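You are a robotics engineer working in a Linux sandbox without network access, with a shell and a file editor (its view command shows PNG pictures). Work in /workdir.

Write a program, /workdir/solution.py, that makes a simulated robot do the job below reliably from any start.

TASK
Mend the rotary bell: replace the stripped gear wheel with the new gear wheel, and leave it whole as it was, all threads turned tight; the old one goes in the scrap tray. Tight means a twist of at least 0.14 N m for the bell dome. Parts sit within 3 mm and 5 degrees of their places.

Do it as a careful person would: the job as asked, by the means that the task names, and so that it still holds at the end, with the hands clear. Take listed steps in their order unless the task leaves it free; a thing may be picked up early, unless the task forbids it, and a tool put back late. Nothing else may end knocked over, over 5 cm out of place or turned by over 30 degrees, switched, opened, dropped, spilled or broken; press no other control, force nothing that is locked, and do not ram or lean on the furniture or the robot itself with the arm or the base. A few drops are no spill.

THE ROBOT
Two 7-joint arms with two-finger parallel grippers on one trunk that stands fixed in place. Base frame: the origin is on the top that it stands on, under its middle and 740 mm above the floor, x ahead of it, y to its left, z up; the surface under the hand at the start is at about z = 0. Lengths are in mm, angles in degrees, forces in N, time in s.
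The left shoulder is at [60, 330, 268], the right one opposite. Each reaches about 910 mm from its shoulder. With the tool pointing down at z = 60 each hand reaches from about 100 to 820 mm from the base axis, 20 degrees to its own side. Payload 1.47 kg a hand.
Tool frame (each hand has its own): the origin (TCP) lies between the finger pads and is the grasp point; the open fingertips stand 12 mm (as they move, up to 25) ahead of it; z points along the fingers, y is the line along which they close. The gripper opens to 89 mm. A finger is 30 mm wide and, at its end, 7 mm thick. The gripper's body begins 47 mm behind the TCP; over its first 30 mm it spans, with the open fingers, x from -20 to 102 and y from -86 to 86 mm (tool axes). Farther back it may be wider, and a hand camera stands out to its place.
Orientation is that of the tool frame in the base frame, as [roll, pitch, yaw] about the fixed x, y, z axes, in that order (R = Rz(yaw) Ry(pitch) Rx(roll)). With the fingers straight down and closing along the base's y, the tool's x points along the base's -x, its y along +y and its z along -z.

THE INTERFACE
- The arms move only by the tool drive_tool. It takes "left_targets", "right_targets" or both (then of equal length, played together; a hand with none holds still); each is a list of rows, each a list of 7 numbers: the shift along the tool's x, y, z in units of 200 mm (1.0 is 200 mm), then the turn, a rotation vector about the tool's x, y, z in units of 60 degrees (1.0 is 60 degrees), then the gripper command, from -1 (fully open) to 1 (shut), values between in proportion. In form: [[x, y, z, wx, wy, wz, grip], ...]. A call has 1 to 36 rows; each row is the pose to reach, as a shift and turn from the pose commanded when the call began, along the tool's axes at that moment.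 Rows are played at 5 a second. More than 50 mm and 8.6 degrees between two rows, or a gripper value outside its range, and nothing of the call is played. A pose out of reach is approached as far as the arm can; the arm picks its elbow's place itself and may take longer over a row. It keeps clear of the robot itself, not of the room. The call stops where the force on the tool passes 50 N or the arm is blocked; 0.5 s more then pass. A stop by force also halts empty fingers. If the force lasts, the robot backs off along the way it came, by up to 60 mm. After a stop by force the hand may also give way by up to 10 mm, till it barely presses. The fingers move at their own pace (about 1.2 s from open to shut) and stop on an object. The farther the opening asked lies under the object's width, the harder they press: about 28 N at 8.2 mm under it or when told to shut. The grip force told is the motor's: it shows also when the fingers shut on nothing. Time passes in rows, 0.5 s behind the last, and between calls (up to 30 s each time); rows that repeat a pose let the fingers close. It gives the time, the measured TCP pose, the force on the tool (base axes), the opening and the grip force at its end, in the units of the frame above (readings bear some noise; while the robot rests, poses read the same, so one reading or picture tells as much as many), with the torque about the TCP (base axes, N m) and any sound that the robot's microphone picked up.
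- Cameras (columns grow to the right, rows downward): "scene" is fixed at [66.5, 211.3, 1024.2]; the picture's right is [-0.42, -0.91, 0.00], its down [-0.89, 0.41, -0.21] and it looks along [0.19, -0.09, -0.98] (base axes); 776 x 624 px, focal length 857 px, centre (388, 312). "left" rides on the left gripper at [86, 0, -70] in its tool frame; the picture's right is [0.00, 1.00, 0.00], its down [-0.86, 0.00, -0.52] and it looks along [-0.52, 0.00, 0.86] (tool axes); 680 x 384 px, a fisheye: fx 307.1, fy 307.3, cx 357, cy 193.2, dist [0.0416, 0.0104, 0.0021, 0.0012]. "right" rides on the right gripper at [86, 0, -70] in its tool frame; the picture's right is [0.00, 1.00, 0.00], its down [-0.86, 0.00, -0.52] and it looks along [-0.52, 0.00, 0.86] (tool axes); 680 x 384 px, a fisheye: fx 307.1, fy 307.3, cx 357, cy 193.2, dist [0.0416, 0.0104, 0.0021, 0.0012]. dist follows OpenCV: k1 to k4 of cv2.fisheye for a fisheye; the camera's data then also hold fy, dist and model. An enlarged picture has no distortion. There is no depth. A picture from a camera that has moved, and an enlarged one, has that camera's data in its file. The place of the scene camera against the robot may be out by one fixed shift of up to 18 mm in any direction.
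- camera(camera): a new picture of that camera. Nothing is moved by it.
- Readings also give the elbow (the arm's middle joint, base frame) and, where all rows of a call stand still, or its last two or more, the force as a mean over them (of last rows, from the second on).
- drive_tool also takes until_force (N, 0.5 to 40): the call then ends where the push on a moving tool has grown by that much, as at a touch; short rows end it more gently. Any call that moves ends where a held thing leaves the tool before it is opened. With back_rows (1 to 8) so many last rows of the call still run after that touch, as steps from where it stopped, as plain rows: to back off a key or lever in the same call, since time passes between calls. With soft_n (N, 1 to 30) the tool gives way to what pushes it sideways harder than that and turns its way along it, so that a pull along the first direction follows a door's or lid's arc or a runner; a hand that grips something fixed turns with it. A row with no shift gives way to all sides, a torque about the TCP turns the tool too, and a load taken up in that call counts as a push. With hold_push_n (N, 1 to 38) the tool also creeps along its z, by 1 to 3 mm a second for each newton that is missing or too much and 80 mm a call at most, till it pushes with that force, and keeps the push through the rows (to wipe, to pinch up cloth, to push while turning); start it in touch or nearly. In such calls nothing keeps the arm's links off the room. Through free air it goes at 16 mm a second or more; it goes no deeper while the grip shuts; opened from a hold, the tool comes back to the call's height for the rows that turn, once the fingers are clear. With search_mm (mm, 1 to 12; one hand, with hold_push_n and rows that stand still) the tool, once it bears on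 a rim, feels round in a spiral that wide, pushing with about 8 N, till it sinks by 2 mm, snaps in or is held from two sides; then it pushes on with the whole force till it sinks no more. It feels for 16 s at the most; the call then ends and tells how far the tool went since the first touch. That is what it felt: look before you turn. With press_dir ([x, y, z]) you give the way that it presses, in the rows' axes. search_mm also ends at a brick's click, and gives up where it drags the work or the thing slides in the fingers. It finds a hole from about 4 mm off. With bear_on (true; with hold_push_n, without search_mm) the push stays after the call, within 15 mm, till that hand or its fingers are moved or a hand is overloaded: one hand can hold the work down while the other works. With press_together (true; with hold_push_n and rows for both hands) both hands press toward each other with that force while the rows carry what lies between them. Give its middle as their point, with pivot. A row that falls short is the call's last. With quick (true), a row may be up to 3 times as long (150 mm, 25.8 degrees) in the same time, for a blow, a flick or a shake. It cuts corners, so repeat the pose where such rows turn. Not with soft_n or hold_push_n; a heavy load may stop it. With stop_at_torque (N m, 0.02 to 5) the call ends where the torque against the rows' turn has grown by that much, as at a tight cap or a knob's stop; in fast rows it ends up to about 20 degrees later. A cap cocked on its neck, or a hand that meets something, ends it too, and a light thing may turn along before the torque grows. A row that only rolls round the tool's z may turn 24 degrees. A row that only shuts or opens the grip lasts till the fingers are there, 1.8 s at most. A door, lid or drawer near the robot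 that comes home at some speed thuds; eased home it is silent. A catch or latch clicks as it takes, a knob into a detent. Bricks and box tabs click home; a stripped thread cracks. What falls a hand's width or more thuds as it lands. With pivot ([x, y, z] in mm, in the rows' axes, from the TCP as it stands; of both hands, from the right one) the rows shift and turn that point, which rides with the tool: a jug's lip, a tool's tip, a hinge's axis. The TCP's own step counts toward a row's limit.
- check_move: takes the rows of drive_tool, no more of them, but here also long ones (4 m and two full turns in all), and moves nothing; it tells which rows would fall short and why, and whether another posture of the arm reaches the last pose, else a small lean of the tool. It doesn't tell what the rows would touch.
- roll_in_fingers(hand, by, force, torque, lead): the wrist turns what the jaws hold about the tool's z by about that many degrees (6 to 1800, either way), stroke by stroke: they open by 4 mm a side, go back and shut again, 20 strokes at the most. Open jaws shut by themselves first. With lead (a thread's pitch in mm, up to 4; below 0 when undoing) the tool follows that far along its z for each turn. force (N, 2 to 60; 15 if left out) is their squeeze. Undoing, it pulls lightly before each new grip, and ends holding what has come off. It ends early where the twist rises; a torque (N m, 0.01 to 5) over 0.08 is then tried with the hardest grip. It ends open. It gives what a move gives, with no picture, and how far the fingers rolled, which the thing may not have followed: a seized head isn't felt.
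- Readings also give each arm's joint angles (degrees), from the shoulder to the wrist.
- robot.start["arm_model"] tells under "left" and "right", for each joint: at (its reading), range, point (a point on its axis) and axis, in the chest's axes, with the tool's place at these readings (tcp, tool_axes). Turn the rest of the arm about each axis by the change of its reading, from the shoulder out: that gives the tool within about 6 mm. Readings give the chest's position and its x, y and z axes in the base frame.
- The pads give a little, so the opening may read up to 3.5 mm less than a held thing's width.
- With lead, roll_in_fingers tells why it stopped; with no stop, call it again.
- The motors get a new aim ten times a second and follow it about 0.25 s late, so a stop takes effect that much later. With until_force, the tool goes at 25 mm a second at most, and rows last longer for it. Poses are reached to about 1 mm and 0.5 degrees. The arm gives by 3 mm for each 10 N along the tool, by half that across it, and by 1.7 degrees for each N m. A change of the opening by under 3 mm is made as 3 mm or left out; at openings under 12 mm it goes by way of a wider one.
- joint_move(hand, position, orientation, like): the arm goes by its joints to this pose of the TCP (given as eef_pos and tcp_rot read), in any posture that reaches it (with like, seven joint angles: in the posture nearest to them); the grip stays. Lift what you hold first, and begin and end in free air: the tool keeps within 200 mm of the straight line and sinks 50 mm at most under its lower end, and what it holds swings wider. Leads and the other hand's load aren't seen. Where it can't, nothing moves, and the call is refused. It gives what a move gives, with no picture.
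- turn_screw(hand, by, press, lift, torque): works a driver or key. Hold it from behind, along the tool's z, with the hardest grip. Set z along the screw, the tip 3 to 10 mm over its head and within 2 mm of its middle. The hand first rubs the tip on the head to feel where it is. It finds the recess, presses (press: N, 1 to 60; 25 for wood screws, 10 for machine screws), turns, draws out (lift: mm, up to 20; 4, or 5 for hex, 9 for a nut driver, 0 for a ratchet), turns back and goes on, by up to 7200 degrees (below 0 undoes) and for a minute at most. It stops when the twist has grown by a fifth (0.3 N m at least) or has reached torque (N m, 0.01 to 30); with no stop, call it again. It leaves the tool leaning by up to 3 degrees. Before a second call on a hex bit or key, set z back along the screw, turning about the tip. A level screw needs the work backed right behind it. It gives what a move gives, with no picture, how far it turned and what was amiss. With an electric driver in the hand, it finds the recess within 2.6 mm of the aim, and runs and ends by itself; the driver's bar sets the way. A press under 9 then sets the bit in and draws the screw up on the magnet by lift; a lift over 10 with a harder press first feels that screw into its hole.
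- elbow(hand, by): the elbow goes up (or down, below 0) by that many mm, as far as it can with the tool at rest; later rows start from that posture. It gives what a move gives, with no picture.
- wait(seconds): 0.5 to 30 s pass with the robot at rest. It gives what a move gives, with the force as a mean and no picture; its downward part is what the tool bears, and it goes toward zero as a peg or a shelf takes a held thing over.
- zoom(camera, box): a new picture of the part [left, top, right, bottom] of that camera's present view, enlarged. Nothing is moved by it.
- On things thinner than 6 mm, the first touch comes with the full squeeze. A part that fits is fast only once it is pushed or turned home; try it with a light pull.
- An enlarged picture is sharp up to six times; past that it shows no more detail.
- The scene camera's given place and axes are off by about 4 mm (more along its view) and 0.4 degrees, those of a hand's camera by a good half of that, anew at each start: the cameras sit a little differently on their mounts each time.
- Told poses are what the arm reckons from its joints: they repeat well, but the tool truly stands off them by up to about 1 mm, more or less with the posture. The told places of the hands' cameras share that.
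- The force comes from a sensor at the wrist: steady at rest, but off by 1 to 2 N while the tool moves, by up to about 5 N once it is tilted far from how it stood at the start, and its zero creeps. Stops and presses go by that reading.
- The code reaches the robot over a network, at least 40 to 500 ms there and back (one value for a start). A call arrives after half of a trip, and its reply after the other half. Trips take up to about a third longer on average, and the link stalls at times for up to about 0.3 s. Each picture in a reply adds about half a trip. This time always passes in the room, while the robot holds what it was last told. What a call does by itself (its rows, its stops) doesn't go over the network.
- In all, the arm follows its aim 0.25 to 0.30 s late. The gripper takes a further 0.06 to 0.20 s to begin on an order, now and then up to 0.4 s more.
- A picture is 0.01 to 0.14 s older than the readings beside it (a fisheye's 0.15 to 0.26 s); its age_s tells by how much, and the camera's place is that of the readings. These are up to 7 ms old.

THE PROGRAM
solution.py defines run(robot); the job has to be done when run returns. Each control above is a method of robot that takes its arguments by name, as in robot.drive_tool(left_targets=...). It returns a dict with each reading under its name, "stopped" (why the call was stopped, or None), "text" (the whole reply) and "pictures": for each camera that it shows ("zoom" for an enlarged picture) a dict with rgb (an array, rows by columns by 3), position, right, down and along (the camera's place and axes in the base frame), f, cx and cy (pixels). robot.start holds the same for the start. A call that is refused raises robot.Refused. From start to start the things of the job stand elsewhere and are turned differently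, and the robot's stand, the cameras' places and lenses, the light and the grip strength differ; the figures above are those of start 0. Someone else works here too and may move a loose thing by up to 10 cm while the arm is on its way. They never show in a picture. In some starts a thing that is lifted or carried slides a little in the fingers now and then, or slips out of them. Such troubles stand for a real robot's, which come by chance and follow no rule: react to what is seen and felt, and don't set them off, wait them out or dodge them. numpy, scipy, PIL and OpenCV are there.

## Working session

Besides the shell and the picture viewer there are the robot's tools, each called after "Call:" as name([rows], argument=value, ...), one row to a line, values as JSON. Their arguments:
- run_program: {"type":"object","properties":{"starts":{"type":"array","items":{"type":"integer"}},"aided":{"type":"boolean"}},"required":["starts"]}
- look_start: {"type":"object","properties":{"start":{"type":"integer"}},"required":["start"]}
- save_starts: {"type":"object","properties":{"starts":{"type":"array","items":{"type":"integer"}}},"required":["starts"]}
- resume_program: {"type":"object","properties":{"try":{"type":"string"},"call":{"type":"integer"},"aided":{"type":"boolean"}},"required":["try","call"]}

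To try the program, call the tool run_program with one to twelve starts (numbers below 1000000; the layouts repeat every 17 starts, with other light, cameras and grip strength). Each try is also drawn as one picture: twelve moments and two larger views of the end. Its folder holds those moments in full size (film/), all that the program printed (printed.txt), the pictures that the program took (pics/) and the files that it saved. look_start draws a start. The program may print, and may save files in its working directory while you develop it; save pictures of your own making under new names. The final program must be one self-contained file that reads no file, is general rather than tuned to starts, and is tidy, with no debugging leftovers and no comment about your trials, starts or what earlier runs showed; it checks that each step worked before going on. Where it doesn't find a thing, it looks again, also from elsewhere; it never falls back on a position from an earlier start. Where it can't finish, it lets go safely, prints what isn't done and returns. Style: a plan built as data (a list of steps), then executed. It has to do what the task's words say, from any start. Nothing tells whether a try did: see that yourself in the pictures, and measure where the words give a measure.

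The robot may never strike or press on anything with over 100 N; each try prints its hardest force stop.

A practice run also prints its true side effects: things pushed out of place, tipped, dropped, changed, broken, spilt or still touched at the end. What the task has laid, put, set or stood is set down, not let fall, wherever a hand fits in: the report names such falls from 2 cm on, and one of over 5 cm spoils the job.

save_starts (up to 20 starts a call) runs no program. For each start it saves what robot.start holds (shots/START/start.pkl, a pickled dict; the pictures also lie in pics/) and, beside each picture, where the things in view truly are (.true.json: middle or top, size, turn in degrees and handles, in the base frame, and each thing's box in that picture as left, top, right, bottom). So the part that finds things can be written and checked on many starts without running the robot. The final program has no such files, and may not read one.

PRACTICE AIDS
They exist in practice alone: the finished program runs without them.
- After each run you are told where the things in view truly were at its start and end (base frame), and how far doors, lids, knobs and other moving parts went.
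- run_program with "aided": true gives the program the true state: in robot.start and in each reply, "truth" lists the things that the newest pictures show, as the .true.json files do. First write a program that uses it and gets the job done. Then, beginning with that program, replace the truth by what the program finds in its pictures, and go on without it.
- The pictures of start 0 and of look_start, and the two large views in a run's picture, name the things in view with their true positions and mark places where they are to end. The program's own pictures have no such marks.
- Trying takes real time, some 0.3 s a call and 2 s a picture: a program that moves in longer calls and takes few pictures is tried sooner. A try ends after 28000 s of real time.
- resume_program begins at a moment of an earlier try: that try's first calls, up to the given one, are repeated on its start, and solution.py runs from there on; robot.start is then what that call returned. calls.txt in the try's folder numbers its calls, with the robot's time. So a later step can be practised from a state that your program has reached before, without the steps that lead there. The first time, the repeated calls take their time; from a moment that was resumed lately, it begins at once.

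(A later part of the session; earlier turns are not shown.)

```bash
cd /workdir; cat dev/src/g_workshop.py dev/src/i_plan.py
```

```text
# -------------------------------------------------------------- what is where

class Workshop:
    """The working arm, its camera and all that has been found."""

    def __init__(self, robot):
        self.robot = robot
        self.arm = Arm(robot, "left")
        self.correction = Pose()
        self.lens = self.wide_view()
        self.free = np.zeros(MAP_POINTS.shape[:2], bool)
        self.bell = self.board = self.tray = self.table_colour = None
        self.work_yaw = USUAL_YAW
        self.places = {}        # where each part was last seen or left
        self.seats = {}         # what it sat on then
        self.homes = {}         # each bell seat, in the bell's frame
        self.missed = []        # tool poses at which the fingers got nothing
        self.held = self.grasp = None

    # pictures

    def wide_view(self):
        picture = self.robot.camera(camera="left")["pictures"]["left"]
        return View(picture, self.correction, self.arm.opening)

    def close_view(self, point, radius):
        camera = self.arm.pose @ CAMERA_MOUNT @ self.correction
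        size = np.array(self.lens.rgb.shape[1::-1])
        half = int(np.clip(self.lens.focal[0] * radius / np.linalg.norm(point - camera.p), 57, size[1] // 2 - 1))
        middle = np.clip(np.round(self.lens.project(point, camera)), half, size - half)
        box = [int(value) for value in (*(middle - half), *(middle + half))]
        picture = self.robot.zoom(camera="left", box=box)["pictures"]["zoom"]
        return View(picture, self.correction, self.arm.opening)

    def sight(self, part, expected, span, any_yaw=False, depth=0):
        """The part's pose if it stands upright within this span and depth of the expected one, else None."""
        view = self.close_view(expected.p + [0, 0, part.height / 2], part.radius + span + 4)
        if part is STRIKER:
            spins = np.arange(-90, 90, 3.0) if any_yaw else np.arange(-9, 10, 3.0)
        else:
            spins = np.arange(-3, 3) * part.period / 6 if part.period else [0]
        ray = (expected.p - view.camera.p) / (expected.p - view.camera.p)[2]
        poses = [upright(expected.p + rise * ray, expected.yaw + spin)
                 for spin in spins for rise in np.arange(-depth, depth + 1, 3)]
        fit = match(view, part.outline, poses, (span, span, 0), (9, 9, 0.5 + depth, 0, 0, 20 * bool(part.period)),
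                    step=0.4 + span / 60)
        if fit.score < GOOD_FIT:
            return None
        return fit.pose.shifted(ray * (expected.p - fit.pose.p)[2]) if depth else fit.pose

    def sight_on_seat(self, part, target):
        """The part's pose, with its height and tilt, if it is at or just over its place on a post, pin or peg."""
        view = self.close_view(target.p + [0, 0, part.height / 2], part.radius + 8)
        spins = np.arange(-2, 3) * min(part.period / 5, 3.0) if part.period else [0]
        fit = match(view, part.outline, [target.spun(spin).raised(rise) for spin in spins for rise in (0, 2, 4)],
                    (3, 3, 0), (0.6, 0.6, 3, 3, 3, 20 * bool(part.period)), step=0.4, expected=target)
        return fit.pose if fit.score > GOOD_FIT else None

    def sight_in_hand(self):
        """Renews where the held part sits between the fingers, which centre it."""
        part = self.held
        centred = self.grasp.shifted([0, -self.grasp.apply([0, 0, part.waist])[1], 0])
        view = self.close_view((self.arm.pose @ centred).apply([0, 0, part.height / 2]), part.radius + 10)
        expected, axes = view.tool @ centred, view.tool.R
        spins = np.arange(-2, 3) * min(part.period / 5, 4.0) if part.period else [0]
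        turning = 20 * bool(part.period)
        fits = []
        for span, leans in ((3, [0]), (9, np.arange(-24, 25, 8))):
            poses = [Pose(expected.p, turn(*(lean * axes[:, 1])) @ expected.R @ turn(z=spin))
                     for lean in leans for spin in spins]
            fits.append(match(view, part.outline, poses, (span, 0.8, span), (5, 0.5, 5, 0.3, 8, turning), 0.4, axes))
            if fits[-1].score > GOOD_FIT + 0.15:
                break
        fit = max(fits, key=lambda fit: fit.score)
        if fit.score < GOOD_FIT:
            raise Mishap(f"the {part.name} is not seen in the fingers")
        level = Pose(fit.pose.p, axes @ np.diag([-1.0, 1.0, -1.0]))
        seen = level.inverse() @ fit.pose
        if part is DOME and seen.tilt < 3.5:
            fit = refine([view], part.outline, level @ upright([0, 0, 0], seen.yaw), (5, 0.5, 5, 0, 0, 0), axes)
        self.grasp = view.tool.inverse() @ fit.pose

    def sight_bell(self):
        """The opened bell's pose as it appears from here."""
        view = self.close_view(self.bell.p + [0, 0, 65], 32)
        fit = match(view, base_outline, [self.bell], (2, 2, 0), (1.5, 1.5, 0, 0, 0, 0), step=0.4)
        return fit.pose if fit.score > GOOD_FIT else self.bell

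    def sight_board(self, point, radius, span):
        """Renews the board's pose; tells whether it is still about where it was."""
        view = self.close_view(point, radius)
        spins = [0] if span < 5 else [half + spin for half in (0, 180) for spin in (-3, -1.5, 0, 1.5, 3)]
        fit = match(view, board_outline, [self.board.spun(spin) for spin in spins], (span, span, 0),
                    (span, span, 0.6, 0, 0, span / 3), step=0.4 + span / 25)
        if fit.score > GOOD_FIT:
            self.board = fit.pose
        return fit.score > GOOD_FIT

    # the map

    def note_surface(self, view):
        """Adds a wide view to the map of the table; gives the board and the tray where it shows them."""
        top = TopView(view, 0)
        self.table_colour = top.table_colour
        self.free |= top.mask("table")
        board, tray = TopView(view, BOARD_TOP).oblong("wood", *BOARD_SIZE), TopView(view, 24).oblong("red", *TRAY_SIZE)
        self.board, self.tray = board or self.board, tray or self.tray
        return board, tray

    def tall(self):
        """The cells that are under or behind something large and unknown, or that have not been seen."""
        known = map_box(self.tray, 150, 120) | map_box(self.board, 160, 80) | (map_range(self.bell.p) < 120)
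        return bulk(~self.free & ~known, 16)

    def headway(self, point):
        """How far this point is from anything that may be tall."""
        return clearance(self.tall())[map_cell(point)]

    def relief(self):
        """How high the bell, the board and the tray stand on each cell of the map."""
        heights = np.zeros(self.free.shape, np.float32)
        for pose, blocks in ((self.board, BOARD_BLOCKS), (self.tray, TRAY_BLOCKS), (self.bell, BELL_BLOCKS)):
            for x, y, size, height in blocks:
                middle = pose @ Pose([x, y, 0])
                heights[map_range(middle.p) < size if np.isscalar(size) else map_box(middle, *size)] = height
        return heights

    def floor(self, point):
        """The height of what lies under this point."""
        return float(np.median(self.relief()[map_range(point) < 9]))

    def room(self, part):
        """The room that the hand has when it handles this part."""
        relief, tall = self.relief(), self.tall()
        accounted = (clearance(relief > 0) < 20) | (map_range(self.places[part].p) < part.radius + part.height + 6)
        heights = np.select([tall, self.free | accounted], [np.minimum(30 + 4 * clearance(~tall), 200), 0], 30)
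        for other, pose in self.places.items():
            if other is not part:
                cells = map_box(upright(pose.p, pose.yaw), 2 * other.radius, other.width)
                heights[cells] = pose.p[2] + other.height
        return Room(np.maximum(heights, relief).astype(np.float32))

    def roomiest(self, part, grips, opening):
        """Of these grips, the one in reach that has most room and has not come to nothing before."""
        room = self.room(part)

        def cost(grip):
            misses = sum(distance(tool.p, grip.tool.p) < 4 and np.trace(tool.R.T @ grip.tool.R) > 2.9
                         for tool in self.missed)
            return grip.cost + room.crowding(grip.tool, opening) + 5 * misses

        for grip in sorted((grip for grip in grips if grip.yaw <= YAWS[-1]), key=cost)[:60]:
            above = grip.tool.at_height(CRUISE)
            if self.arm.reaches(grip.yaw, above.p, above, grip.tool):
                return grip
        raise Mishap(f"the hand cannot reach the place for the {part.name}")

    def upright_grips(self, part, pose, sidesteps=(0,)):
        """The grips from above on a part at this pose, with its axis so far off the middle of the pads."""
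        yaws = [pose.yaw % 180, pose.yaw % 180 + 180] if part is STRIKER else YAWS
        return [Grip(abs(yaw - self.work_yaw) / 400 + abs(step) / 20, yaw,
                     hand_pose(pose.p + [0, 0, part.grip_height] + step * heading(yaw), yaw))
                for yaw in yaws for step in sidesteps]

    def best_yaw(self, part, pose):
        return self.roomiest(part, self.upright_grips(part, pose), part.width + part.spare).yaw

    def free_spot(self, part, lean=0.0):
        """A clear place for this part on the table near the bell, and a yaw at which the hand can lean over it."""
        space = clearance((self.room(part).heights > 0) | ~self.free)
        merit = np.minimum(space, part.radius + 60) - 0.05 * map_range(self.bell.p)
        merit[(map_range(SHOULDER) < 225) | (MAP_POINTS[..., 0] < 170) | (self.headway(MAP_POINTS) < 95)] -= 100
        points, merits = MAP_POINTS[::10, ::10].reshape(-1, 3), merit[::10, ::10].ravel()
        spots = {Grip(-merits[index] / 20, yaw, corner_pose(part, points[index], yaw, lean, 0)): points[index]
                 for index in np.argsort(-merits)[:150] for yaw in (YAWS[::3] if lean else [self.work_yaw])}
        grip = self.roomiest(part, spots, 2 * part.radius + 12)
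        return spots[grip], grip.yaw

    # getting about

    def rise(self):
        """Takes the hand straight up over everything, sets it upright and, if it is empty, the arm to rights."""
        arm = self.arm
        if arm.aim.p[2] < CRUISE - 5:
            arm.move(arm.aim.at_height(CRUISE), step=20)
        if arm.aim.tilt < 175:
            arm.drive(hand_pose(arm.aim.p, arm.yaw))
        if arm.contorted and not self.held:
            arm.drive(arm.aim.at_height(SURVEY_HEIGHT))
            arm.unwind(LOOKOUTS[1], USUAL_YAW)

    def travel(self, point, yaw, height=CRUISE):
        """Goes over this point, feeling its way near tall things; the hand is swung only over the bell."""
        arm = self.arm
        if arm.aim.p[2] < min(height, CRUISE) - 5 or arm.aim.tilt < 175:
            self.rise()
        if abs(yaw - arm.yaw) > 30:
            if self.bell and arm.aim.p[2] < SURVEY_HEIGHT - 10 and distance(arm.aim.p, self.bell.p) > 20:
                arm.move(hand_pose([*self.bell.p[:2], arm.aim.p[2]], arm.yaw))
            arm.swing(yaw)
        guard = {"until_force": 6} if height < 250 and self.headway(point) < 70 else {}
        arm.move(hand_pose([*point[:2], height], yaw), settle=2, **guard)

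    def stations(self, near=None):
        """Goes to one lookout after another and gives the wide view from each."""
        lookouts = LOOKOUTS
        if near is not None:
            lookouts = [(np.clip(near[0], 270, 340), np.clip(near[1] - 10, -240, 430), 260),
                        *sorted(LOOKOUTS, key=lambda lookout: abs(lookout[1] + 50 - near[1]))]
        for x, y, z in lookouts + MORE_LOOKOUTS:
            self.travel((x, y), USUAL_YAW, z)
            yield self.wide_view()

    # searching

    def spots(self, part, view, floor):
        """The places at this height where a wide view shows a patch of the part's tint and size."""
        points = TopView(view, floor + 0.7 * part.height).spots(part.tint, 0.9 * min(part.radius, part.width * 0.7))
        return [point + [0, 0, floor] for point in points if in_work_area(point)]

    def is_other_part(self, part, point, reach):
        return any(distance(pose.p, point) < reach and abs(pose.p[2] - point[2]) < reach
                   for other, pose in self.places.items() if other is not part)

    def inspect(self, part, point, span):
        """The part's pose, however it lies, if views from three sides show it within this span of the point."""
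        room, views = self.room(part), []
        point = np.array([*point[:2], self.floor(point)])
        for offset in ((0, 50), (-90, 0), (90, 0), (0, -45), (-60, 60), (60, 60), (-70, -45), (70, -45)):
            lookout = hand_pose([*(point[:2] + offset), CRUISE], USUAL_YAW)
            if (len(views) < 3 and self.headway(lookout.p) > 30 and room.crowding(lookout, 60) < 2
                    and self.arm.reaches(USUAL_YAW, lookout.p)):
                self.travel(lookout.p, USUAL_YAW)
                views.append(self.close_view(point + [0, 0, part.height / 2 + 4], part.radius + span + 8))
        if len(views) < 2:
            return None
        rated = [(self.likeness(part, fit, views), fit.pose)
                 for fit in match_resting(views, part, point, span, point[2] > 40)]
        likeness, pose = max(rated, key=itemgetter(0))
        return pose if likeness > GOOD_FIT - 0.03 else None

    def likeness(self, part, fit, views):
        """A fit's score, more if it stands out by the part's tint, and 0 if it cannot be the part."""
        waist = fit.pose.apply([0, 0, part.waist])
        rims = [(view, fit.pose.apply(view.edges(part.outline, fit.pose)[0]) - waist) for view in views]
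        rims = [(view, rim[None]) for view, rim in rims if len(rim)]
        if not rims or not 0 < waist[2] < POST_TOP + 10 or self.is_other_part(part, fit.pose.p, 5):
            return 0.0
        inside, outside = (np.mean([has_tint(colours_at(view, waist + scale * rim) - self.table_colour, part.tint).mean()
                                    for view, rim in rims]) for scale in (0.7, 1.6))
        return fit.score + 0.2 * max(inside - outside, 0) if inside > 0.3 else 0.0

    def likely_places(self, part):
        """Gives one place after another where a part that went astray may lie, each with a span."""
        last = self.places[part].p
        yield last, 14
        tried = []
        for view in self.stations(last):
            self.note_surface(view)
            to_bell = clearance(self.relief() > 40)
            for point in [point for point in self.spots(part, view, 0.0) if self.headway(point) > 0][:5]:
                behind_bell = to_bell[map_cell(point + (view.camera.p - point) * 35 / view.camera.p[2])] < 6
                if not (behind_bell or self.is_other_part(part, point, 14)
                        or any(distance(point, old) < 12 for old in tried)):
                    tried.append(point)
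                    yield point, 12
        yield self.bell.p, 22
        for thing, tiles in ((self.bell, [(x, y) for x in (-45, 0, 45) for y in (-32, 32)]),
                             (self.board, [(x, 0) for x in (-48, 0, 48)]), (self.tray, [(-24, 0), (24, 0)])):
            for x, y in tiles:
                yield thing.apply([x, y, 0]), 26

    def search(self, part):
        """Finds a part that is not where it should be."""
        self.rise()
        self.arm.grip(60)
        for point, span in self.likely_places(part):
            with suppress(Mishap):
                if pose := self.inspect(part, point, span):
                    self.places[part], self.seats[part] = pose, ASTRAY
                    return
        raise Mishap(f"the {part.name} is nowhere to be seen")


def match_resting(views, part, point, span, in_bell):
    """Gives the best fit for each way that a part may lie; in the bell it may lie on top of other things."""
    for tilt, sag in part.rests:
        heights = np.arange(3, 22, min(8, 110 / part.radius)) if in_bell else [sag]
        poses = [pose for height in heights for pose in part.resting_poses(point + [0, 0, height], tilt)]
        yield match_in_views(views, part.outline, poses, span + abs(part.height / 2 - part.waist))


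# ----------------------------------------------------------------------- plan

@dataclass(frozen=True)
class Step:
    words: str
    action: Callable
    arguments: tuple = ()
    needed: bool = True     # whether the later steps depend on it


PLAN = [
    Step("take the right hand out of the way", clear_idle_arm),
    Step("find the things", survey),
    Step("measure the bell", measure_dome),
    Step("unscrew the dome and set it aside", set_aside, (DOME,)),
    Step("measure the opened bell", measure_works),
    Step("put the collar on its peg", put_on, (COLLAR, MIDDLE_PEG)),
    Step("put the striker on its peg", put_on, (STRIKER, TALL_PEG)),
    Step("measure the gear's pin", measure_pin),
    Step("put the stripped gear wheel in the scrap tray", scrap, (OLD_GEAR,), needed=False),
    Step("fit the new gear wheel", put_on, (NEW_GEAR, PIN)),
    Step("put the striker back", put_on, (STRIKER, POST_FOOT)),
    Step("put the collar back", put_on, (COLLAR, POST_GROOVE)),
    Step("snap the collar home", snap_collar),
    Step("start the dome on its thread", put_on, (DOME, THREAD)),
    Step("turn the dome tight", tighten_dome),
    Step("take the hand clear", stand_clear),
]


def attempt(shop, step):
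    """Carries out one step of the plan, letting go and trying again after a mishap; tells whether it was done."""
    troubles = (Mishap, shop.robot.Refused, np.linalg.LinAlgError)
    for _ in range(TRIES):
        try:
            step.action(shop, *step.arguments)
            return True
        except troubles as trouble:
            print(f"{step.words}: {trouble}")
        with suppress(*troubles):
            let_go(shop)
    return False


def run(robot):
    shop, undone = Workshop(robot), []
    for step in PLAN:
        if any(earlier.needed for earlier in undone) or not attempt(shop, step):
            undone.append(step)
    print("Not done: " + "; ".join(step.words for step in undone) if undone else "The bell is mended.")
```

```bash
cd /workdir; cat dev/src/a_geometry.py dev/src/b_shapes.py; cat dev/build.sh dev/ed.py dev/mkstate.py dev/x_inject.py
```

```text
"""Mend the rotary bell: swap its stripped gear wheel for the new one.

The left arm does the whole job and finds everything with its hand camera.
Lengths are in mm, angles in degrees, forces in N and twists in N m.
"""
import math
from contextlib import suppress
from dataclasses import dataclass
from functools import lru_cache
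from heapq import nlargest
from itertools import chain, combinations
from operator import itemgetter
from typing import Callable

import cv2
import numpy as np
from scipy.ndimage import map_coordinates
from scipy.spatial.transform import Rotation


# ------------------------------------------------------------------ geometry

def turn(x=0.0, y=0.0, z=0.0):
    """The rotation matrix of a rotation vector."""
    return Rotation.from_rotvec([x, y, z], degrees=True).as_matrix()


def turn_vector(matrix):
    return Rotation.from_matrix(matrix).as_rotvec(degrees=True)


def wrap(angle, period=360.0):
    """The same angle, as near to zero as the period allows."""
    return (angle + period / 2) % period - period / 2


def heading(angle):
    """The level unit vector at this yaw."""
    return np.array([math.cos(math.radians(angle)), math.sin(math.radians(angle)), 0.0])


def distance(a, b):
    """The level distance between two points."""
    return math.hypot(a[0] - b[0], a[1] - b[1])


class Pose:
    """A rigid frame: origin p and axes R."""

    def __init__(self, p=(0, 0, 0), R=None):
        self.p = np.array(p, float)
        self.R = np.eye(3) if R is None else np.array(R, float)

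    def __matmul__(self, other):
        return Pose(self.apply(other.p), self.R @ other.R)

    def apply(self, points):
        return np.asarray(points, float) @ self.R.T + self.p

    def inverse(self):
        return Pose(-self.R.T @ self.p, self.R.T)

    def shifted(self, shift):
        return Pose(self.p + shift, self.R)

    def raised(self, rise):
        return self.shifted([0, 0, rise])

    def at_height(self, z):
        return self.raised(z - self.p[2])

    def spun(self, angle):
        return Pose(self.p, turn(z=angle) @ self.R)

    @property
    def yaw(self):
        return math.degrees(math.atan2(self.R[1, 0], self.R[0, 0]))

    @property
    def tilt(self):
        return math.degrees(math.acos(np.clip(self.R[2, 2], -1, 1)))


def upright(point, yaw=0.0):
    return Pose(point, turn(z=yaw))


def hand_pose(point, yaw, lean=0.0):
    """The tool pointing down; its camera stands out opposite to heading(yaw), and a lean raises the camera's side."""
    return Pose(point, turn(z=yaw) @ np.diag([-1.0, 1.0, -1.0]) @ turn(y=lean))


def fingertip_lead(opening):
    """How far the fingertips stand ahead of the TCP at this opening."""
    return float(np.interp(opening, [0, 12, 20, 30, 40, 58, 70, 89],
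                           [24.6, 25.3, 25.6, 25.1, 24.4, 21.7, 18.8, 12.3]))


# -------------------------------------------------------------------- shapes
# An outline gives the edges of a thing that an eye sees, as rows of
# [point, tangent] in the thing's own frame (origin in the middle of its foot).

def arc(radius, z, facing=0.0, span=180.0, count=32, centre=(0, 0)):
    angles = np.radians(facing + span * ((2 * np.arange(count) + 1) / count - 1))
    cos, sin, zero = np.cos(angles), np.sin(angles), np.zeros(count)
    return np.stack([centre[0] + radius * cos, centre[1] + radius * sin, zero + z,
                     -sin, cos, zero], axis=1)


def line(start, end, count):
    start, end = np.array(start, float), np.array(end, float)
    points = start + np.outer((np.arange(count) + 0.5) / count, end - start)
    return np.hstack([points, np.tile((end - start) / np.linalg.norm(end - start), (count, 1))])


def bearing(eye, centre=(0, 0)):
    return math.degrees(math.atan2(eye[1] - centre[1], eye[0] - centre[0]))


def flanks(radius, low, high, eye, count=4, centre=(0, 0)):
    """The two contour lines of an upright cylinder."""
    side = math.degrees(math.acos(min(1.0, radius / max(distance(eye, centre), 1e-6))))
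    feet = [np.array([*centre, 0]) + radius * heading(bearing(eye, centre) + s) for s in (side, -side)]
    return np.vstack([line(foot + [0, 0, low], foot + [0, 0, high], count) for foot in feet])


def slant(eye):
    """The angle between a thing's axis and the line to the eye."""
    return math.degrees(math.atan2(math.hypot(eye[0], eye[1]), eye[2]))


def dome_outline(eye):
    """The rim of the skirt and the contour of the half ellipsoid above it."""
    radii, middle = np.array([28.93, 28.93, 18.0]), np.array([0, 0, 10.2])
    ray = (eye - middle) / radii
    reach = np.linalg.norm(ray)
    across = heading(bearing(eye) + 90)
    up = np.cross(ray / reach, across)
    angles = np.radians(np.linspace(-8, 188, 90))[:, None]
    rim = np.cos(angles) * across + np.sin(angles) * up
    points = middle + radii * (ray / reach ** 2 + math.sqrt(1 - 1 / reach ** 2) * rim)
    tangents = radii * (np.cos(angles) * up - np.sin(angles) * across) / radii[0]
    return np.vstack([np.hstack([points, tangents]), arc(radii[0], 0, bearing(eye), 68 if eye[2] > 0 else 180, 64)])


def collar_outline(eye):
    near = bearing(eye)
    edges = np.vstack([arc(6.0, 7.57, near + 180, 80, 28), arc(6.0, 0.2, near, 70, 26),
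                       arc(3.42, 8.0, near, 110, 22), flanks(6.0, 0.8, 7.4, eye, 4 if slant(eye) < 50 else 12)])
    return edges if eye[2] > 4 else edges * [1, 1, -1, 1, 1, -1] + [0, 0, 8, 0, 0, 0]


def bar_edges(z):
    """The rim of the striker's bar at this height."""
    edges = []
    for side in (-1, 1):
        edges += [arc(5.35, z, 90 - 90 * side, 90, 12, (17.05 * side, 0)), arc(7.95, z, 90 * side, 42, 8)]
        edges += [line([6.5 * end, 5.35 * side, z], [17 * end, 5.35 * side, z], 8) for end in (-1, 1)]
    return np.vstack(edges)


BAR_TOP, BAR_UNDERSIDE = bar_edges(15.45), bar_edges(11.6)


def striker_outline(eye):
    """Its bar lies along x, with a washer on each end, and stands on a long pinion."""
    near = bearing(eye)
    if slant(eye) < 50:
        edges = [arc(3.0, 15.3, near, 80, 10)]
        for side in (-1, 1):
            centre = (17.05 * side, 0)
            edges += [arc(5.3, 17.0, centre=centre), arc(2.14, 17.0, count=14, centre=centre),
                      arc(7.95, 15.3, 90 * side, 42, 10)]
        return np.vstack(edges)
    face, back = (BAR_TOP, BAR_UNDERSIDE) if eye[2] > 13.5 else (BAR_UNDERSIDE, BAR_TOP)
    edges = [face, back[back[:, 1] * eye[1] > 0], flanks(4.45, 0.5, 8 if eye[2] > 13.5 else 11, eye, 8)]
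    return np.vstack(edges + [arc(4.15, 0, near, 70, 10) if slant(eye) < 105 else arc(2.8, 0, count=20)])


TOOTH_PITCH = 360 / 26


def gear_teeth(z):
    edges = []
    for angle in np.arange(26) * TOOTH_PITCH:
        out, across, level = heading(angle), heading(angle + 90), np.array([0, 0, z])
        edges += [arc(10.37, z, angle, count=1), arc(8.89, z, angle + TOOTH_PITCH / 2, count=1)]
        edges += [line(level + 9.0 * out + 0.71 * side * across, level + 10.0 * out + 0.47 * side * across, 1)
                  for side in (-1, 1)]
    return np.vstack(edges)


GEAR_TOP, GEAR_UNDERSIDE = gear_teeth(11.0), gear_teeth(5.1)


def gear_outline(eye):
    """The toothed wheel, its bore and, seen from the side, the small pinion that it stands on."""
    face, back, end = (GEAR_TOP, GEAR_UNDERSIDE, 11.0) if eye[2] > 8 else (GEAR_UNDERSIDE, GEAR_TOP, 0.0)
    edges = [face, back[back[:, :3] @ heading(bearing(eye)) > 7.5], arc(2.27, end, count=24)]
    if 50 < slant(eye) < 130:
        edges += [flanks(10.1, 5.3, 10.8, eye, 16), flanks(5.2, 0.2, 3, eye, 8), arc(5.0, 0, bearing(eye), 60, 24)]
    return np.vstack(edges)


def peg_outline(eye, height, centre=(0, 0)):
    return np.vstack([arc(1.52, height, count=16, centre=centre), arc(2.2, 0, bearing(eye, centre), 70, 8, centre),
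                      flanks(2.2, 0.3, height - 0.8, eye, round(height), centre)])


BOARD_TOP = 10.0
PEGS = {"low peg": (-51.3, 3.2), "middle peg": (-9.7, 5.2), "tall peg": (44.6, 10.2)}


def board_outline(eye):
    """The top face, with its length along x, and the pegs on it (place along x, height)."""
    edges = []
    for side in (-1, 1):
        edges += [line([-66, 29.8 * side, BOARD_TOP], [66, 29.8 * side, BOARD_TOP], 40),
                  line([69.9 * side, -26, BOARD_TOP], [69.9 * side, 26, BOARD_TOP], 24)]
    for along, height in PEGS.values():
        edges.append(peg_outline(eye, height, (along, 0)) + [0, 0, BOARD_TOP, 0, 0, 0])
    return np.vstack(edges)


POST_TOP = 84.8


def base_outline(eye):
    """The opened bell, with x toward the gear's pin: rim, lever rivet and tip of the post."""
    return np.vstack([arc(25.96, 57.76, 66, 140, 60), arc(24.55, 57.76, 66, 140, 40),
                      arc(2.07, 57.7, count=30, centre=(-9.2, -10.05)), arc(1.54, POST_TOP, count=16)])


def base_and_collar_outline(eye):
    return np.vstack([base_outline(eye), collar_outline(eye - [0, 0, 71]) + [0, 0, 71, 0, 0, 0]])


#!/bin/bash
# build.sh [extra files...] : concatenates the sources into solution.py
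cd /workdir
cat dev/src/*.py > dev/sol.py
cat dev/sol.py "$@" > solution.py
def sub(f, a, b):
    p='/workdir/dev/src/'+f; s=open(p).read(); assert s.count(a)==1,(f,a[:60],s.count(a)); open(p,'w').write(s.replace(a,b))
def between(f, a, b, new):
    p='/workdir/dev/src/'+f; s=open(p).read(); i=s.index(a); j=s.index(b,i) if b else len(s); open(p,'w').write(s[:i]+new+s[j:])
"""mkstate.py RUN CALL 'code' : experiment that rebuilds the shop's state at that call and runs the code."""
import sys,re
run,call,code=sys.argv[1],int(sys.argv[2]),sys.argv[3]
T={}; st=None
for l in open(f'/workdir/runs/{run}/log.txt'):
    m=re.match(r'\[(\d+)',l)
    if m and int(m[1])>call: break
    if 'STATE' in l: st=l
    m=re.search(r'TRUTH (.*?) (\[.*\]) (\S+) (\S+)',l)
    if m: T[m[1]]=(eval(m[2]),float(m[3]),float(m[4]))
v=[[float(x) for x in g.split()] for g in re.findall(r'\[([-\d. e]+)\]',st[st.index('STATE'):])]
N={'bell dome':'DOME','retaining collar':'COLLAR','bell striker':'STRIKER','stripped gear wheel':'OLD_GEAR','new gear wheel':'NEW_GEAR'}
print(f'''
def _run(robot):
    shop = _S['shop'] = Workshop(robot); arm = shop.arm
    arm.posture = np.array([-54.7, -35.1, 41.2, 128.1, 22.6, 80.4])
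    shop.correction = Pose({v[0]}, turn(*{v[1]})); shop.bell = upright({v[2]}, -90)
    for _, view in zip(range(5), shop.stations()): shop.note_surface(view)
    shop.homes = {{THREAD: upright([0, 0, 60]), POST_GROOVE: upright([0, 0, 71]), POST_FOOT: upright([0, 0, 55]), PIN: upright([14.5, 0, 54.8])}}''')
for k,(c,y,t) in T.items():
    if k in N:
        print(f"    shop.places[{N[k]}] = upright(np.array({c}) - [0, 0, {N[k]}.height / 2], {y}); shop.seats[{N[k]}] = ASTRAY; shop.free |= map_range(np.array({c})) < {N[k]}.radius + 25 if {c[2]} < 15 else False")
print('    '+code.replace('\n','\n    '))

_inject = dict(rng=None, steps=set(), armed=False)
_attempt_logged = attempt
def attempt(shop, step):
    _inject['armed'] = step.words in _inject['steps']
    return _attempt_logged(shop, step)
_follow = Arm.follow
class _Slipper:
    def __init__(s, robot): s.r = robot
    def drive_tool(s, left_targets, **kw):
        rng = _inject['rng']; k = int(rng.integers(0, len(left_targets) - 1)); jaw = left_targets[-1][6]
        rows = [list(r) for r in left_targets[:k + 4]]
        for r in rows[k:]: r[6] = max(-1, 1 - 2 * (_S['shop'].held.width + 14) / 89)
        s.r.drive_tool(left_targets=rows + [rows[-1]] * 2)
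        L('INJECTED', _S['shop'].held.name)
        out = dict(s.r.drive_tool(left_targets=[[0, 0, 0, 0, 0, 0, jaw]])); out['stopped'] = 'the held thing left the tool'
        return out
def _follow2(arm, path, loaded=False, **options):
    shop = _S['shop']
    if (_inject['armed'] and shop and shop.held and arm.held_width and not loaded and not options and len(path) > 2
            and np.linalg.norm(path[-1].p - arm.aim.p) > 25 and path[-1].p[2] > 100 and _inject['rng'].random() < 0.5):
        _inject['armed'] = False; real = arm.robot; arm.robot = _Slipper(real)
        try: return _follow(arm, path)
        finally: arm.robot = real
    return _follow(arm, path, loaded, **options)
Arm.follow = _follow2
_run_plain = _run
def _run(robot):
    rng = _inject['rng'] = np.random.default_rng(int(robot.start['pictures']['left']['rgb'].sum()) % 100000)
    steps = [s.words for s in PLAN if s.action in (set_aside, put_on, scrap)]
    _inject['steps'] = set(rng.choice(steps, 4, replace=False))
    _run_plain(robot)
TRIES = 3
```

```bash
cd /workdir; cat dev/src/c_vision.py dev/src/d_survey.py; cat dev/dbg.py dev/rec.sh dev/lg.sh
```

```text
# -------------------------------------------------------------------- vision

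CAMERA_MOUNT = Pose([85.8, 0, -70.7], turn(y=-31.13) @ turn(z=90))


class View:
    """A picture of the hand camera and the pose it was taken from."""

    def __init__(self, picture, correction, opening):
        axes = np.array([picture["right"], picture["down"], picture["along"]], float).T
        self.told = Pose(picture["position"], Rotation.from_matrix(axes).as_matrix())
        self.tool = self.told @ CAMERA_MOUNT.inverse()
        self.camera = self.told @ correction
        self.opening = opening
        self.focal = np.array([picture["f"], picture.get("fy", picture["f"])], float)
        self.centre = np.array([picture["cx"], picture["cy"]], float) - 0.5
        self.distortion = picture["dist"] if picture.get("model") == "fisheye" else None
        self.rgb = np.asarray(picture["rgb"], np.float32)
        smooth = cv2.GaussianBlur(np.log(self.rgb + 20), (0, 0), 1.5)
        dv, du = np.gradient(smooth, axis=(0, 1))
        self.tensor = np.stack([(du * du).sum(2), 2 * (du * dv).sum(2), (dv * dv).sum(2)], axis=-1)
        self.grain = max(float(np.median(np.sqrt(self.tensor[..., 0] + self.tensor[..., 2]))), 1e-3)
        self.maps = {}

    def project(self, points, camera=None):
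        camera = camera or self.camera
        local = (points - camera.p) @ camera.R
        plane = local[..., :2] / np.maximum(local[..., 2:], 1e-3)
        if self.distortion is not None:
            radius = np.linalg.norm(plane, axis=-1, keepdims=True) + 1e-9
            angle = np.arctan(radius)
            plane = plane * angle * np.polyval([*self.distortion[::-1], 1], angle ** 2) / radius
        return plane * self.focal + self.centre

    def scale(self, point):
        """Pixels to the millimetre at this point."""
        return self.focal[0] / np.linalg.norm(point - self.camera.p)

    def sees(self, points):
        """Which points lie in the picture and are not behind a finger."""
        pixels = self.project(points)
        inside = ((pixels > 4) & (pixels < np.array(self.rgb.shape[1::-1]) - 5)).all(axis=-1)
        x, y, z = np.moveaxis(self.tool.inverse().apply(points) - CAMERA_MOUNT.p, -1, 0)
        enters = (CAMERA_MOUNT.p[0] - 16) / np.maximum(-x, 1e-3)
        leaves = np.minimum((fingertip_lead(self.opening) + 1.5 - CAMERA_MOUNT.p[2]) / np.maximum(z, 1e-3), 1)
        return inside & ((enters > leaves) | (np.abs(y) * leaves < self.opening / 2 - 0.2))

    def edges(self, outline, pose):
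        """The outline's points in sight (thing's frame) and their normals in the picture."""
        edges = outline(pose.inverse().apply(self.camera.p))
        edges = edges[self.sees(pose.apply(edges[:, :3]))]
        along = (self.project(pose.apply(edges[:, :3] + 0.1 * edges[:, 3:]))
                 - self.project(pose.apply(edges[:, :3])))
        along /= np.linalg.norm(along, axis=1, keepdims=True) + 1e-9
        return edges[:, :3], along[:, ::-1] * [1, -1]

    def evidence(self, tensor, nu, nv):
        """The contrast across this normal, and from 0 to 1 how much it looks like such an edge."""
        uu, uv, vv = np.moveaxis(tensor, -1, 0)
        across = np.sqrt(np.maximum(uu * nu * nu + uv * nu * nv + vv * nv * nv, 0))
        along = np.sqrt(np.maximum(uu * nv * nv - uv * nu * nv + vv * nu * nu, 0))
        excess = np.maximum(across - 1.5 * along, 0)
        return across, excess / (excess + 1.5 * self.grain)

    def edge_maps(self, blur):
        """The evidence for edges in twelve directions, blurred by so many pixels."""
        if blur not in self.maps:
            maps = np.stack([cv2.GaussianBlur(self.evidence(self.tensor, math.cos(a), math.sin(a))[1], (0, 0), blur)
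                             for a in np.radians(np.arange(12) * 15.0)])
            maps[:, [0, -1], :] = maps[:, :, [0, -1]] = 0
            self.maps[blur] = maps
        return self.maps[blur]

    def nearest_edges(self, pixels, normals, reach):
        """For each pixel, the offset along its normal to the likeliest edge, and that edge's weight."""
        offsets = np.arange(-math.ceil(reach) - 1, math.ceil(reach) + 1.5)
        samples = pixels[:, None] + offsets[None, :, None] * normals[:, None]
        tensor = np.stack([map_coordinates(self.tensor[..., k], [samples[..., 1], samples[..., 0]],
                                           order=1, mode="nearest") for k in range(3)], axis=-1)
        across, weight = self.evidence(tensor, normals[:, :1], normals[:, 1:])
        before, here, after = across[:, :-2], across[:, 1:-1], across[:, 2:]
        weight = weight[:, 1:-1] * ((here >= before) & (here > after))
        offset = offsets[1:-1] + 0.5 * (before - after) / np.minimum(before - 2 * here + after, -1e-9)
        best = np.arange(len(pixels)), np.argmax(weight / (1 + np.minimum(offset / reach, 9) ** 2), axis=1)
        return np.clip(offset[best], -reach - 1, reach + 1), weight[best]


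@dataclass
class Fit:
    pose: Pose
    score: float
    camera_change: Pose


def grid(*spans, step):
    """All shifts within these half-widths along x, y and z."""
    axes = [np.arange(-round(span / step), round(span / step) + 1) * step for span in spans]
    return np.stack(np.meshgrid(*axes), axis=-1).reshape(-1, 3)


def edge_scores(view, outline, pose, shifts, step):
    """How well the outline lies on edges of a close view at each shift of this pose."""
    points, normals = view.edges(outline, pose)
    if len(points) < 12:
        return np.zeros(len(shifts))
    maps = view.edge_maps(max(1.0, round(step * view.scale(pose.p)) / 2))
    bins = np.round(np.degrees(np.arctan2(normals[:, 1], normals[:, 0])) / 15).astype(int) % 12
    local = (np.float32(view.camera.inverse().apply(pose.apply(points)).T)[:, None]
             + np.float32((shifts @ view.camera.R).T)[:, :, None])
    u, v = (np.clip(local[k] / local[2] * float(view.focal[k]) + float(view.centre[k] + 0.5),
                    0, maps.shape[2 - k] - 1).astype(np.int32) for k in (0, 1))
    return maps[bins, v, u].mean(axis=1)


def best_shift(pose, shifts, scores):
    return scores.max(), pose.shifted(shifts[scores.argmax()])


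def scan(view, outline, poses, shifts, step):
    """For each pose, its outline's score at the best shift, and the pose so shifted."""
    return [best_shift(pose, shifts, edge_scores(view, outline, pose, shifts, step)) for pose in poses]


def match(view, outline, poses, spans, spread, step=0.5, axes=np.eye(3), expected=None):
    """The best fit of an outline within these spans of any of the poses."""
    found = nlargest(4, scan(view, outline, poses, grid(*spans, step=step) @ axes.T, step), key=itemgetter(0))
    fits = [refine([view], outline, pose, spread, axes, expected=expected) for _, pose in found]
    return max(fits, key=lambda fit: fit.score)


def refine(views, outline, pose, spread, axes=np.eye(3), expected=None,
           camera_spread=(0,) * 6, camera_shift=(0, 0, 0), reaches=(0.8, 0.5, 0.35, 0.25, 0.25)):
    """Pulls an outline onto the edges in the views.

    spread tells how far the pose may lie from the expected one in shift and
    turn along the axes; camera_spread does so for the camera on its mount.
    """
    spread = np.array([*spread, *camera_spread], float)
    free = np.flatnonzero(spread)
    origin = expected or pose
    state = np.array([*(axes.T @ (pose.p - origin.p)), *(axes.T @ turn_vector(pose.R @ origin.R.T)),
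                      *camera_shift, 0, 0, 0])

    def unpack(x):
        return (Pose(origin.p + axes @ x[:3], turn(*(axes @ x[3:6])) @ origin.R),
                Pose(x[6:9], turn(*x[9:])))

    def misfit(x):
        moved, change = unpack(x)
        return np.concatenate([
            ((view.project(moved.apply(points), view.camera @ change) - targets) * normals).sum(axis=1) / scale
            for view, scale, points, normals, targets in matches])

    for reach in reaches:
        pose, change = unpack(state)
        matches, weights = [], []
        for view in views:
            points, normals = view.edges(outline, pose)
            pixels, scale = view.project(pose.apply(points), view.camera @ change), view.scale(pose.p)
            offsets, weight = view.nearest_edges(pixels, normals, max(reach * scale, 2.0))
            matches.append((view, scale, points, normals, pixels + offsets[:, None] * normals))
            weights.append(weight)
        weights = np.concatenate(weights)
        if len(weights) < 12:
            return Fit(pose, 0.0, change)
        errors = misfit(state)
        slopes = np.stack([(misfit(state + 0.01 * np.eye(12)[k]) - errors) / 0.01 for k in free], axis=1)
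        for _ in range(4):
            trust = 6000 * len(views) / len(weights) * weights / (1 + (3 * errors / reach) ** 2)
            step = -np.linalg.solve((slopes.T * trust) @ slopes + np.diag(spread[free] ** -2),
                                    slopes.T @ (trust * errors) + state[free] * spread[free] ** -2)
            state[free] += step
            errors = errors + slopes @ step
    tolerance = max(0.15, 1.2 / views[0].scale(pose.p))
    pose, change = unpack(state)
    return Fit(pose, float(np.mean(weights * np.exp(-0.5 * (errors / tolerance) ** 2))), change)


def triangulate(views, points):
    """The place nearest to the rays from each view's camera through its point."""
    rays = [(point - view.camera.p) / np.linalg.norm(point - view.camera.p) for view, point in zip(views, points)]
    across = [np.eye(3) - np.outer(ray, ray) for ray in rays]
    return np.linalg.solve(sum(across), sum(plane @ point for plane, point in zip(across, points)))


def match_in_views(views, outline, poses, span):
    """The best fit that the views agree on within this span of any of the poses, at their height or another."""
    shifts, jointly, singly = grid(span, span, 0, step=0.8), [], []
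    for pose in poses:
        scores = np.array([edge_scores(view, outline, pose, shifts, 0.8) for view in views])
        jointly.append(best_shift(pose, shifts, scores.sum(axis=0)))
        singly.append((scores.max(axis=1).sum(), pose, pose.p + shifts[scores.argmax(axis=1)]))
    starts = [pose for _, pose in nlargest(3, jointly, key=itemgetter(0))]
    for _, pose, points in nlargest(2, singly, key=itemgetter(0)):
        starts += [Pose(triangulate(pair, chosen), pose.R)
                   for pair, chosen in zip(combinations(views, 2), combinations(points, 2))]
    spread = (3, 3, 3, 8, 8, 8)
    fits = [refine(views, outline, start, spread, reaches=(1.5, 1.0, 0.6, 0.4)) for start in starts]
    return refine(views, outline, max(fits, key=lambda fit: fit.score).pose, spread)


def calibrate(views, outline, guess):
    """Finds a round thing and the camera's unknown place on its mount from views at several yaws."""
    depths = np.arange(-18, 18.1, 1.5)
    scans = []
    for view in views:
        ray = (guess.p - view.camera.p) / (guess.p - view.camera.p)[2]
        scans.append(scan(view, outline, [guess.shifted(ray * depth) for depth in depths],
                          grid(16, 16, 0, step=0.6), 0.6))
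    fits = []
    for index in np.argsort([-sum(score for score, _ in level) for level in zip(*scans)])[:4]:
        slopes = np.vstack([np.hstack([np.eye(3)[:, :2], -view.camera.R]) for view in views])
        seen = np.concatenate([found[index][1].p - guess.p for found in scans])
        answer = np.linalg.lstsq(slopes, seen, rcond=None)[0]
        fits.append(refine(views, outline, guess.shifted([*answer[:2], 0]), (9, 9, 0, 0, 0, 0),
                           camera_spread=(2.5, 2.5, 4, 0.05, 0.05, 0.05), camera_shift=answer[2:],
                           reaches=(1.5, 1.0, 0.6, 0.4, 0.3)))
    return max(fits, key=lambda fit: fit.score)


# -------------------------------------------------------------- colour survey

CELL = 2.0
MAP_X, MAP_Y = np.arange(-80, 640, CELL), np.arange(-460, 580, CELL)
MAP_POINTS = np.stack(np.meshgrid(MAP_X, MAP_Y, [0.0], indexing="ij"), axis=-1)[:, :, 0]

# Each tint is (log red/green, log blue/green) less that of the table top, and a tolerance.
TINTS = {"table": ((0.0, 0.0), 0.11), "pale": ((0.23, -0.23), 0.125), "wood": ((0.47, -0.59), 0.18),
         "red": ((1.25, -0.22), 0.48), "brass": ((0.44, -1.05), 0.35), "brown": ((0.48, -0.58), 0.2)}


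def colours_at(view, points):
    """The picture's colour at each point of an array with rows and columns, as log red/green, blue/green and green."""
    pixels = view.project(points).astype(np.float32)
    rgb = cv2.remap(cv2.GaussianBlur(view.rgb, (0, 0), 0.7), pixels[..., 0], pixels[..., 1], cv2.INTER_LINEAR)
    red, green, blue = np.moveaxis(np.log(rgb + 4), -1, 0)
    return np.stack([red - green, blue - green, green], axis=-1)


def has_tint(colours, tint):
    centre, tolerance = TINTS[tint]
    return np.linalg.norm(colours[..., :2] - centre, axis=-1) < tolerance


def disc(radius):
    cells = np.arange(-int(radius / CELL), int(radius / CELL) + 1) * CELL
    return (np.hypot(*np.meshgrid(cells, cells)) <= radius).astype(np.uint8)


def bulk(mask, radius):
    """The mask without whatever is too narrow for a disc of this radius."""
    return cv2.morphologyEx(mask.astype(np.uint8), cv2.MORPH_OPEN, disc(radius)) > 0


def share_within(mask, radius):
    """For each cell, the share of the cells within this radius that are in the mask."""
    return cv2.filter2D(mask.astype(np.float32), -1, disc(radius) / disc(radius).sum())


def clearance(mask):
    """For each cell, how far it is to the nearest cell in the mask."""
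    return CELL * np.minimum(cv2.distanceTransform((~mask).astype(np.uint8), cv2.DIST_L2, 5), 500)


def map_cell(points):
    cells = np.round((np.asarray(points)[..., :2] - MAP_POINTS[0, 0, :2]) / CELL).astype(int)
    return tuple(np.moveaxis(np.clip(cells, 0, [len(MAP_X) - 1, len(MAP_Y) - 1]), -1, 0))


def map_box(pose, length, width):
    return (np.abs(pose.inverse().apply(MAP_POINTS)[..., :2]) < [length / 2, width / 2]).all(axis=-1)


def map_range(point):
    return np.linalg.norm(MAP_POINTS[..., :2] - point[:2], axis=-1)


class TopView:
    """A wide view laid flat on the level plane at height z."""

    def __init__(self, view, z):
        points = MAP_POINTS + [0, 0, z]
        local = view.camera.inverse().apply(points)
        self.seen = (view.sees(points) & (local[..., 2] > 0.6 * np.linalg.norm(local, axis=-1))
                     & (local[..., 1] < 0.07 * local[..., 2]))
        colours = colours_at(view, points)
        blueness = (colours[..., 1] - colours[..., 0])[self.seen]
        self.table_colour = np.median(colours[self.seen][blueness >= np.percentile(blueness, 60)], axis=0)
        self.colours = colours - self.table_colour

    def mask(self, tint):
        darkest, brightest = {"table": (-0.7, 0.4), "pale": (-0.1, 2.0)}.get(tint, (-1.6, 1.0))
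        brightness = self.colours[..., 2]
        return self.seen & has_tint(self.colours, tint) & (brightness > darkest) & (brightness < brightest)

    def spots(self, tint, radius):
        """The middles of small patches of this tint, the likeliest first; sheets and boxes are left out."""
        mask = self.mask(tint)
        _, labels, sizes, _ = cv2.connectedComponentsWithStats(mask.astype(np.uint8), connectivity=4)
        large = sizes[labels, cv2.CC_STAT_AREA] * CELL ** 2 > 8 * radius ** 2 + 1200
        mask &= ~(large & bulk(~self.mask("table"), 2 * radius + 6))
        inner, outer = 0.85 * radius, 1.7 * radius + 6
        score = share_within(mask, inner) - np.abs(share_within(mask, outer) * outer ** 2 / radius ** 2 - 1) / 3
        score = cv2.GaussianBlur(score, (0, 0), 0.15 * radius / CELL + 0.5)
        peaks = (score > 0.18) & (score == cv2.dilate(score, disc(2 * radius)))
        return MAP_POINTS[peaks][np.argsort(-score[peaks])]

    def oblong(self, tint, length, width):
        """The pose (x along its length) of a wholly seen patch of this tint and size, or None."""
        mask = bulk(~bulk(~self.mask(tint), 4), 4).astype(np.uint8)
        margin = clearance(~self.seen)
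        for contour in cv2.findContours(mask, cv2.RETR_EXTERNAL, cv2.CHAIN_APPROX_NONE)[0]:
            (column, row), sides, angle = cv2.minAreaRect(contour)
            misfit = abs(max(sides) * CELL - length) / length + abs(min(sides) * CELL - width) / width
            if misfit < 0.35 and margin[contour[:, 0, 1], contour[:, 0, 0]].min() > 2 * CELL:
                return upright(MAP_POINTS[round(row), round(column)], 90 * (sides[0] > sides[1]) - angle)
        return None




# ===================== practice logging (not part of the final program)
import sys as _sys, builtins as _b, traceback as _tb
from PIL import Image as _Image
np.set_printoptions(suppress=True, linewidth=200)
_log = open('log.txt', 'w', buffering=1)
_S = dict(n=0, t=0, truth={}, fit=0, shop=None)
def L(*a): _b.print(f"[{_S['n']} t={_S['t']}]", *a, file=_log)
def print(*a): L('PRINT', *a); _b.print(f"[{_S['n']}]", *a)
def _ps(p): return f'{np.round(p.p,2)} yaw {p.yaw:.1f} tilt {p.tilt:.1f}' if p else 'None'
_NAMES = ('bell dome','retaining collar','bell striker','stripped gear wheel','new gear wheel','scrap tray','bell parts board')
class _Robot:
    def __init__(s, r): s._r = r; s.start = r.start; s.Refused = r.Refused
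    def __getattr__(s, name):
        f = getattr(s._r, name)
        def call(**kw):
            _S['n'] += 1
            r = f(**kw); _S['t'] = r.get('t', _S['t'])
            who = '>'.join(fr.name for fr in _tb.extract_stack()[-6:-1] if fr.name not in ('follow', 'attempt', 'run', '_attempt', 'transfer', '<module>', '_run', '_run_code'))
            if 'left_eef_pos' in r:
                rows = kw.get('left_targets', [])
                o = {k: v for k, v in kw.items() if 'targets' not in k and k != 'hand'}
                ex = [l.replace(' (left hand)', '').replace('the force on the tool changed by as much as was asked', 'TOUCH').replace("; the commanded pose now lies", ';;').split(';;')[0][:170] for l in r['text'].split('\n') if not l.startswith(('left_', 'right_', 'chest', 't:', 'stops so far', 'left joints', 'right joints')) and l.strip()]
                L(who, len(rows), o or '', 'pos', r['left_eef_pos'], 'rot', r['left_tcp_rot'], 'F', r['left_wrist_force'], 'Tz', r['left_ft_torque'][2], 'op', r['left_opening'], r['left_grasp_force'], ex or '')
            elif name == 'check_move': L(who, 'check', r['text'][:90].replace('\n', ' '))
            else: L(who, name)
            for t in r.get('truth', []) if isinstance(r.get('truth', []), list) else []:
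                if t['name'] in _NAMES:
                    v = (t['centre'], t['yaw'], t['tilt'])
                    if _S['truth'].get(t['name']) != v: L('      TRUTH', t['name'], *v)
                    _S['truth'][t['name']] = v
            return r
        return call
def _draw(view, outline, fit, tag):
    im = np.clip((view.rgb / 255) ** 0.7 * 255, 0, 255).astype(np.uint8).copy()
    pts, n = view.edges(outline, fit.pose)
    for a in view.project(fit.pose.apply(pts), view.camera @ fit.camera_change):
        if np.abs(a).max() < 1e4: cv2.circle(im, (int(a[0] * 16), int(a[1] * 16)), 20, (0, 255, 0), -1, cv2.LINE_AA, 4)
    cv2.putText(im, f'{tag} {fit.score:.2f}', (5, 26), 0, 0.9, (255, 255, 0), 2)
    _S['fit'] += 1
    _Image.fromarray(im).save(f"fit_{_S['n']:03d}_{_S['fit']:03d}.jpg", quality=80)
_match = match
def match(view, outline, *a, **k):
    f = _match(view, outline, *a, **k); who = _tb.extract_stack()[-2].name
    L('   FIT', who, outline.__name__, _ps(f.pose), f'score {f.score:.2f}'); _draw(view, outline, f, f"{_S['n']} {who}")
    return f
_mr = match_resting
def match_resting(views, part, point, span, in_bell):
    import time; t0 = time.process_time(); fs = list(_mr(views, part, point, span, in_bell)); f = max(fs, key=lambda f: f.score)
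    L('   FIT inspect', part.name, np.round(point), span, '->', _ps(f.pose), 'mid', np.round(f.pose.apply([0, 0, part.height / 2]), 1), f"like {max(_S['shop'].likeness(part, g, views) for g in fs):.2f}", f'score {f.score:.2f} {time.process_time() - t0:.0f}s')
    for v in views: _draw(v, part.outline, f, f"{_S['n']} inspect")
    return fs
_sih = Workshop.sight_in_hand
def _sih2(s):
    a = s.grasp; _sih(s); g = s.grasp
    L('   GRASP', s.held.name, np.round(a.p, 2), '->', np.round(g.p, 2), 'lean', np.round(np.degrees(g.R[:2, 2]), 1), 'turn', np.round(turn_vector(g.R @ a.R.T), 1))
Workshop.sight_in_hand = _sih2
_attempt = attempt
def attempt(shop, step):
    L('=====', step.words); _S['shop'] = shop
    ok = _attempt(shop, step)
    L('   STATE cal', np.round(shop.correction.p, 2), np.round(turn_vector(shop.correction.R), 2), 'bell', _ps(shop.bell), 'board', _ps(shop.board), 'tray', _ps(shop.tray))
    return ok
_run = run
def run(robot):
    try: _run(_Robot(robot))
    except Exception: L(_tb.format_exc()); raise
    _b.print('calls', _S['n'], 't', _S['t'])
#!/bin/bash
# rec.sh RUN : recovery summary
python3 - "$1" <<'P'
import sys,re
L=open(f'/workdir/runs/{sys.argv[1]}/log.txt').read().split('\n')
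N={'bell dome':'bell dome','retaining collar':'retaining collar','striker':'bell striker','stripped gear wheel':'stripped gear wheel','new gear wheel':'new gear wheel'}
T={}
for l in L:
    m=re.search(r'TRUTH (.*?) (\[.*)',l)
    if m: T[m[1]]=m[2].replace('.0','')
    l2=re.sub(r' t=[\d.]+\]',']',re.sub(' +',' ',l))
    m=re.search(r'FIT inspect (.*?) (\[.*?\]) (\d+) -> .*? (tilt .*)',l2)
    if m: print(l2.split()[0],' insp',m[2],m[3],m[4],'| true',T.get(N[m[1]]))
    elif re.search('INJECTED|PRINT|Error',l2): print(l2[:150])
P
#!/bin/bash
# lg.sh RUN FROM TO [WIDTH] [T] : compact log of calls FROM..TO (T keeps the truth)
awk -v a=$2 -v b=$3 '{ if (match($0,/^\[[0-9]+/)) n=substr($0,2,RLENGTH-1)+0; if (n>=a && n<=b) print }' /workdir/runs/$1/log.txt | if [ -n "$5" ]; then cat; else grep -v TRUTH; fi | sed -E 's/ t=[0-9.]+\]/]/; s/>move>drive/>mv/; s/set_down>//; s/rot \[[^]]*, ([-0-9.]+)\]/yaw \1/; s/close_view zoom/z/; s/ +/ /g; s/_outline//; s/\{.until_force.: /{uf /' | grep -v '>z$' | grep -v STATE | cut -c1-${4:-200}
```

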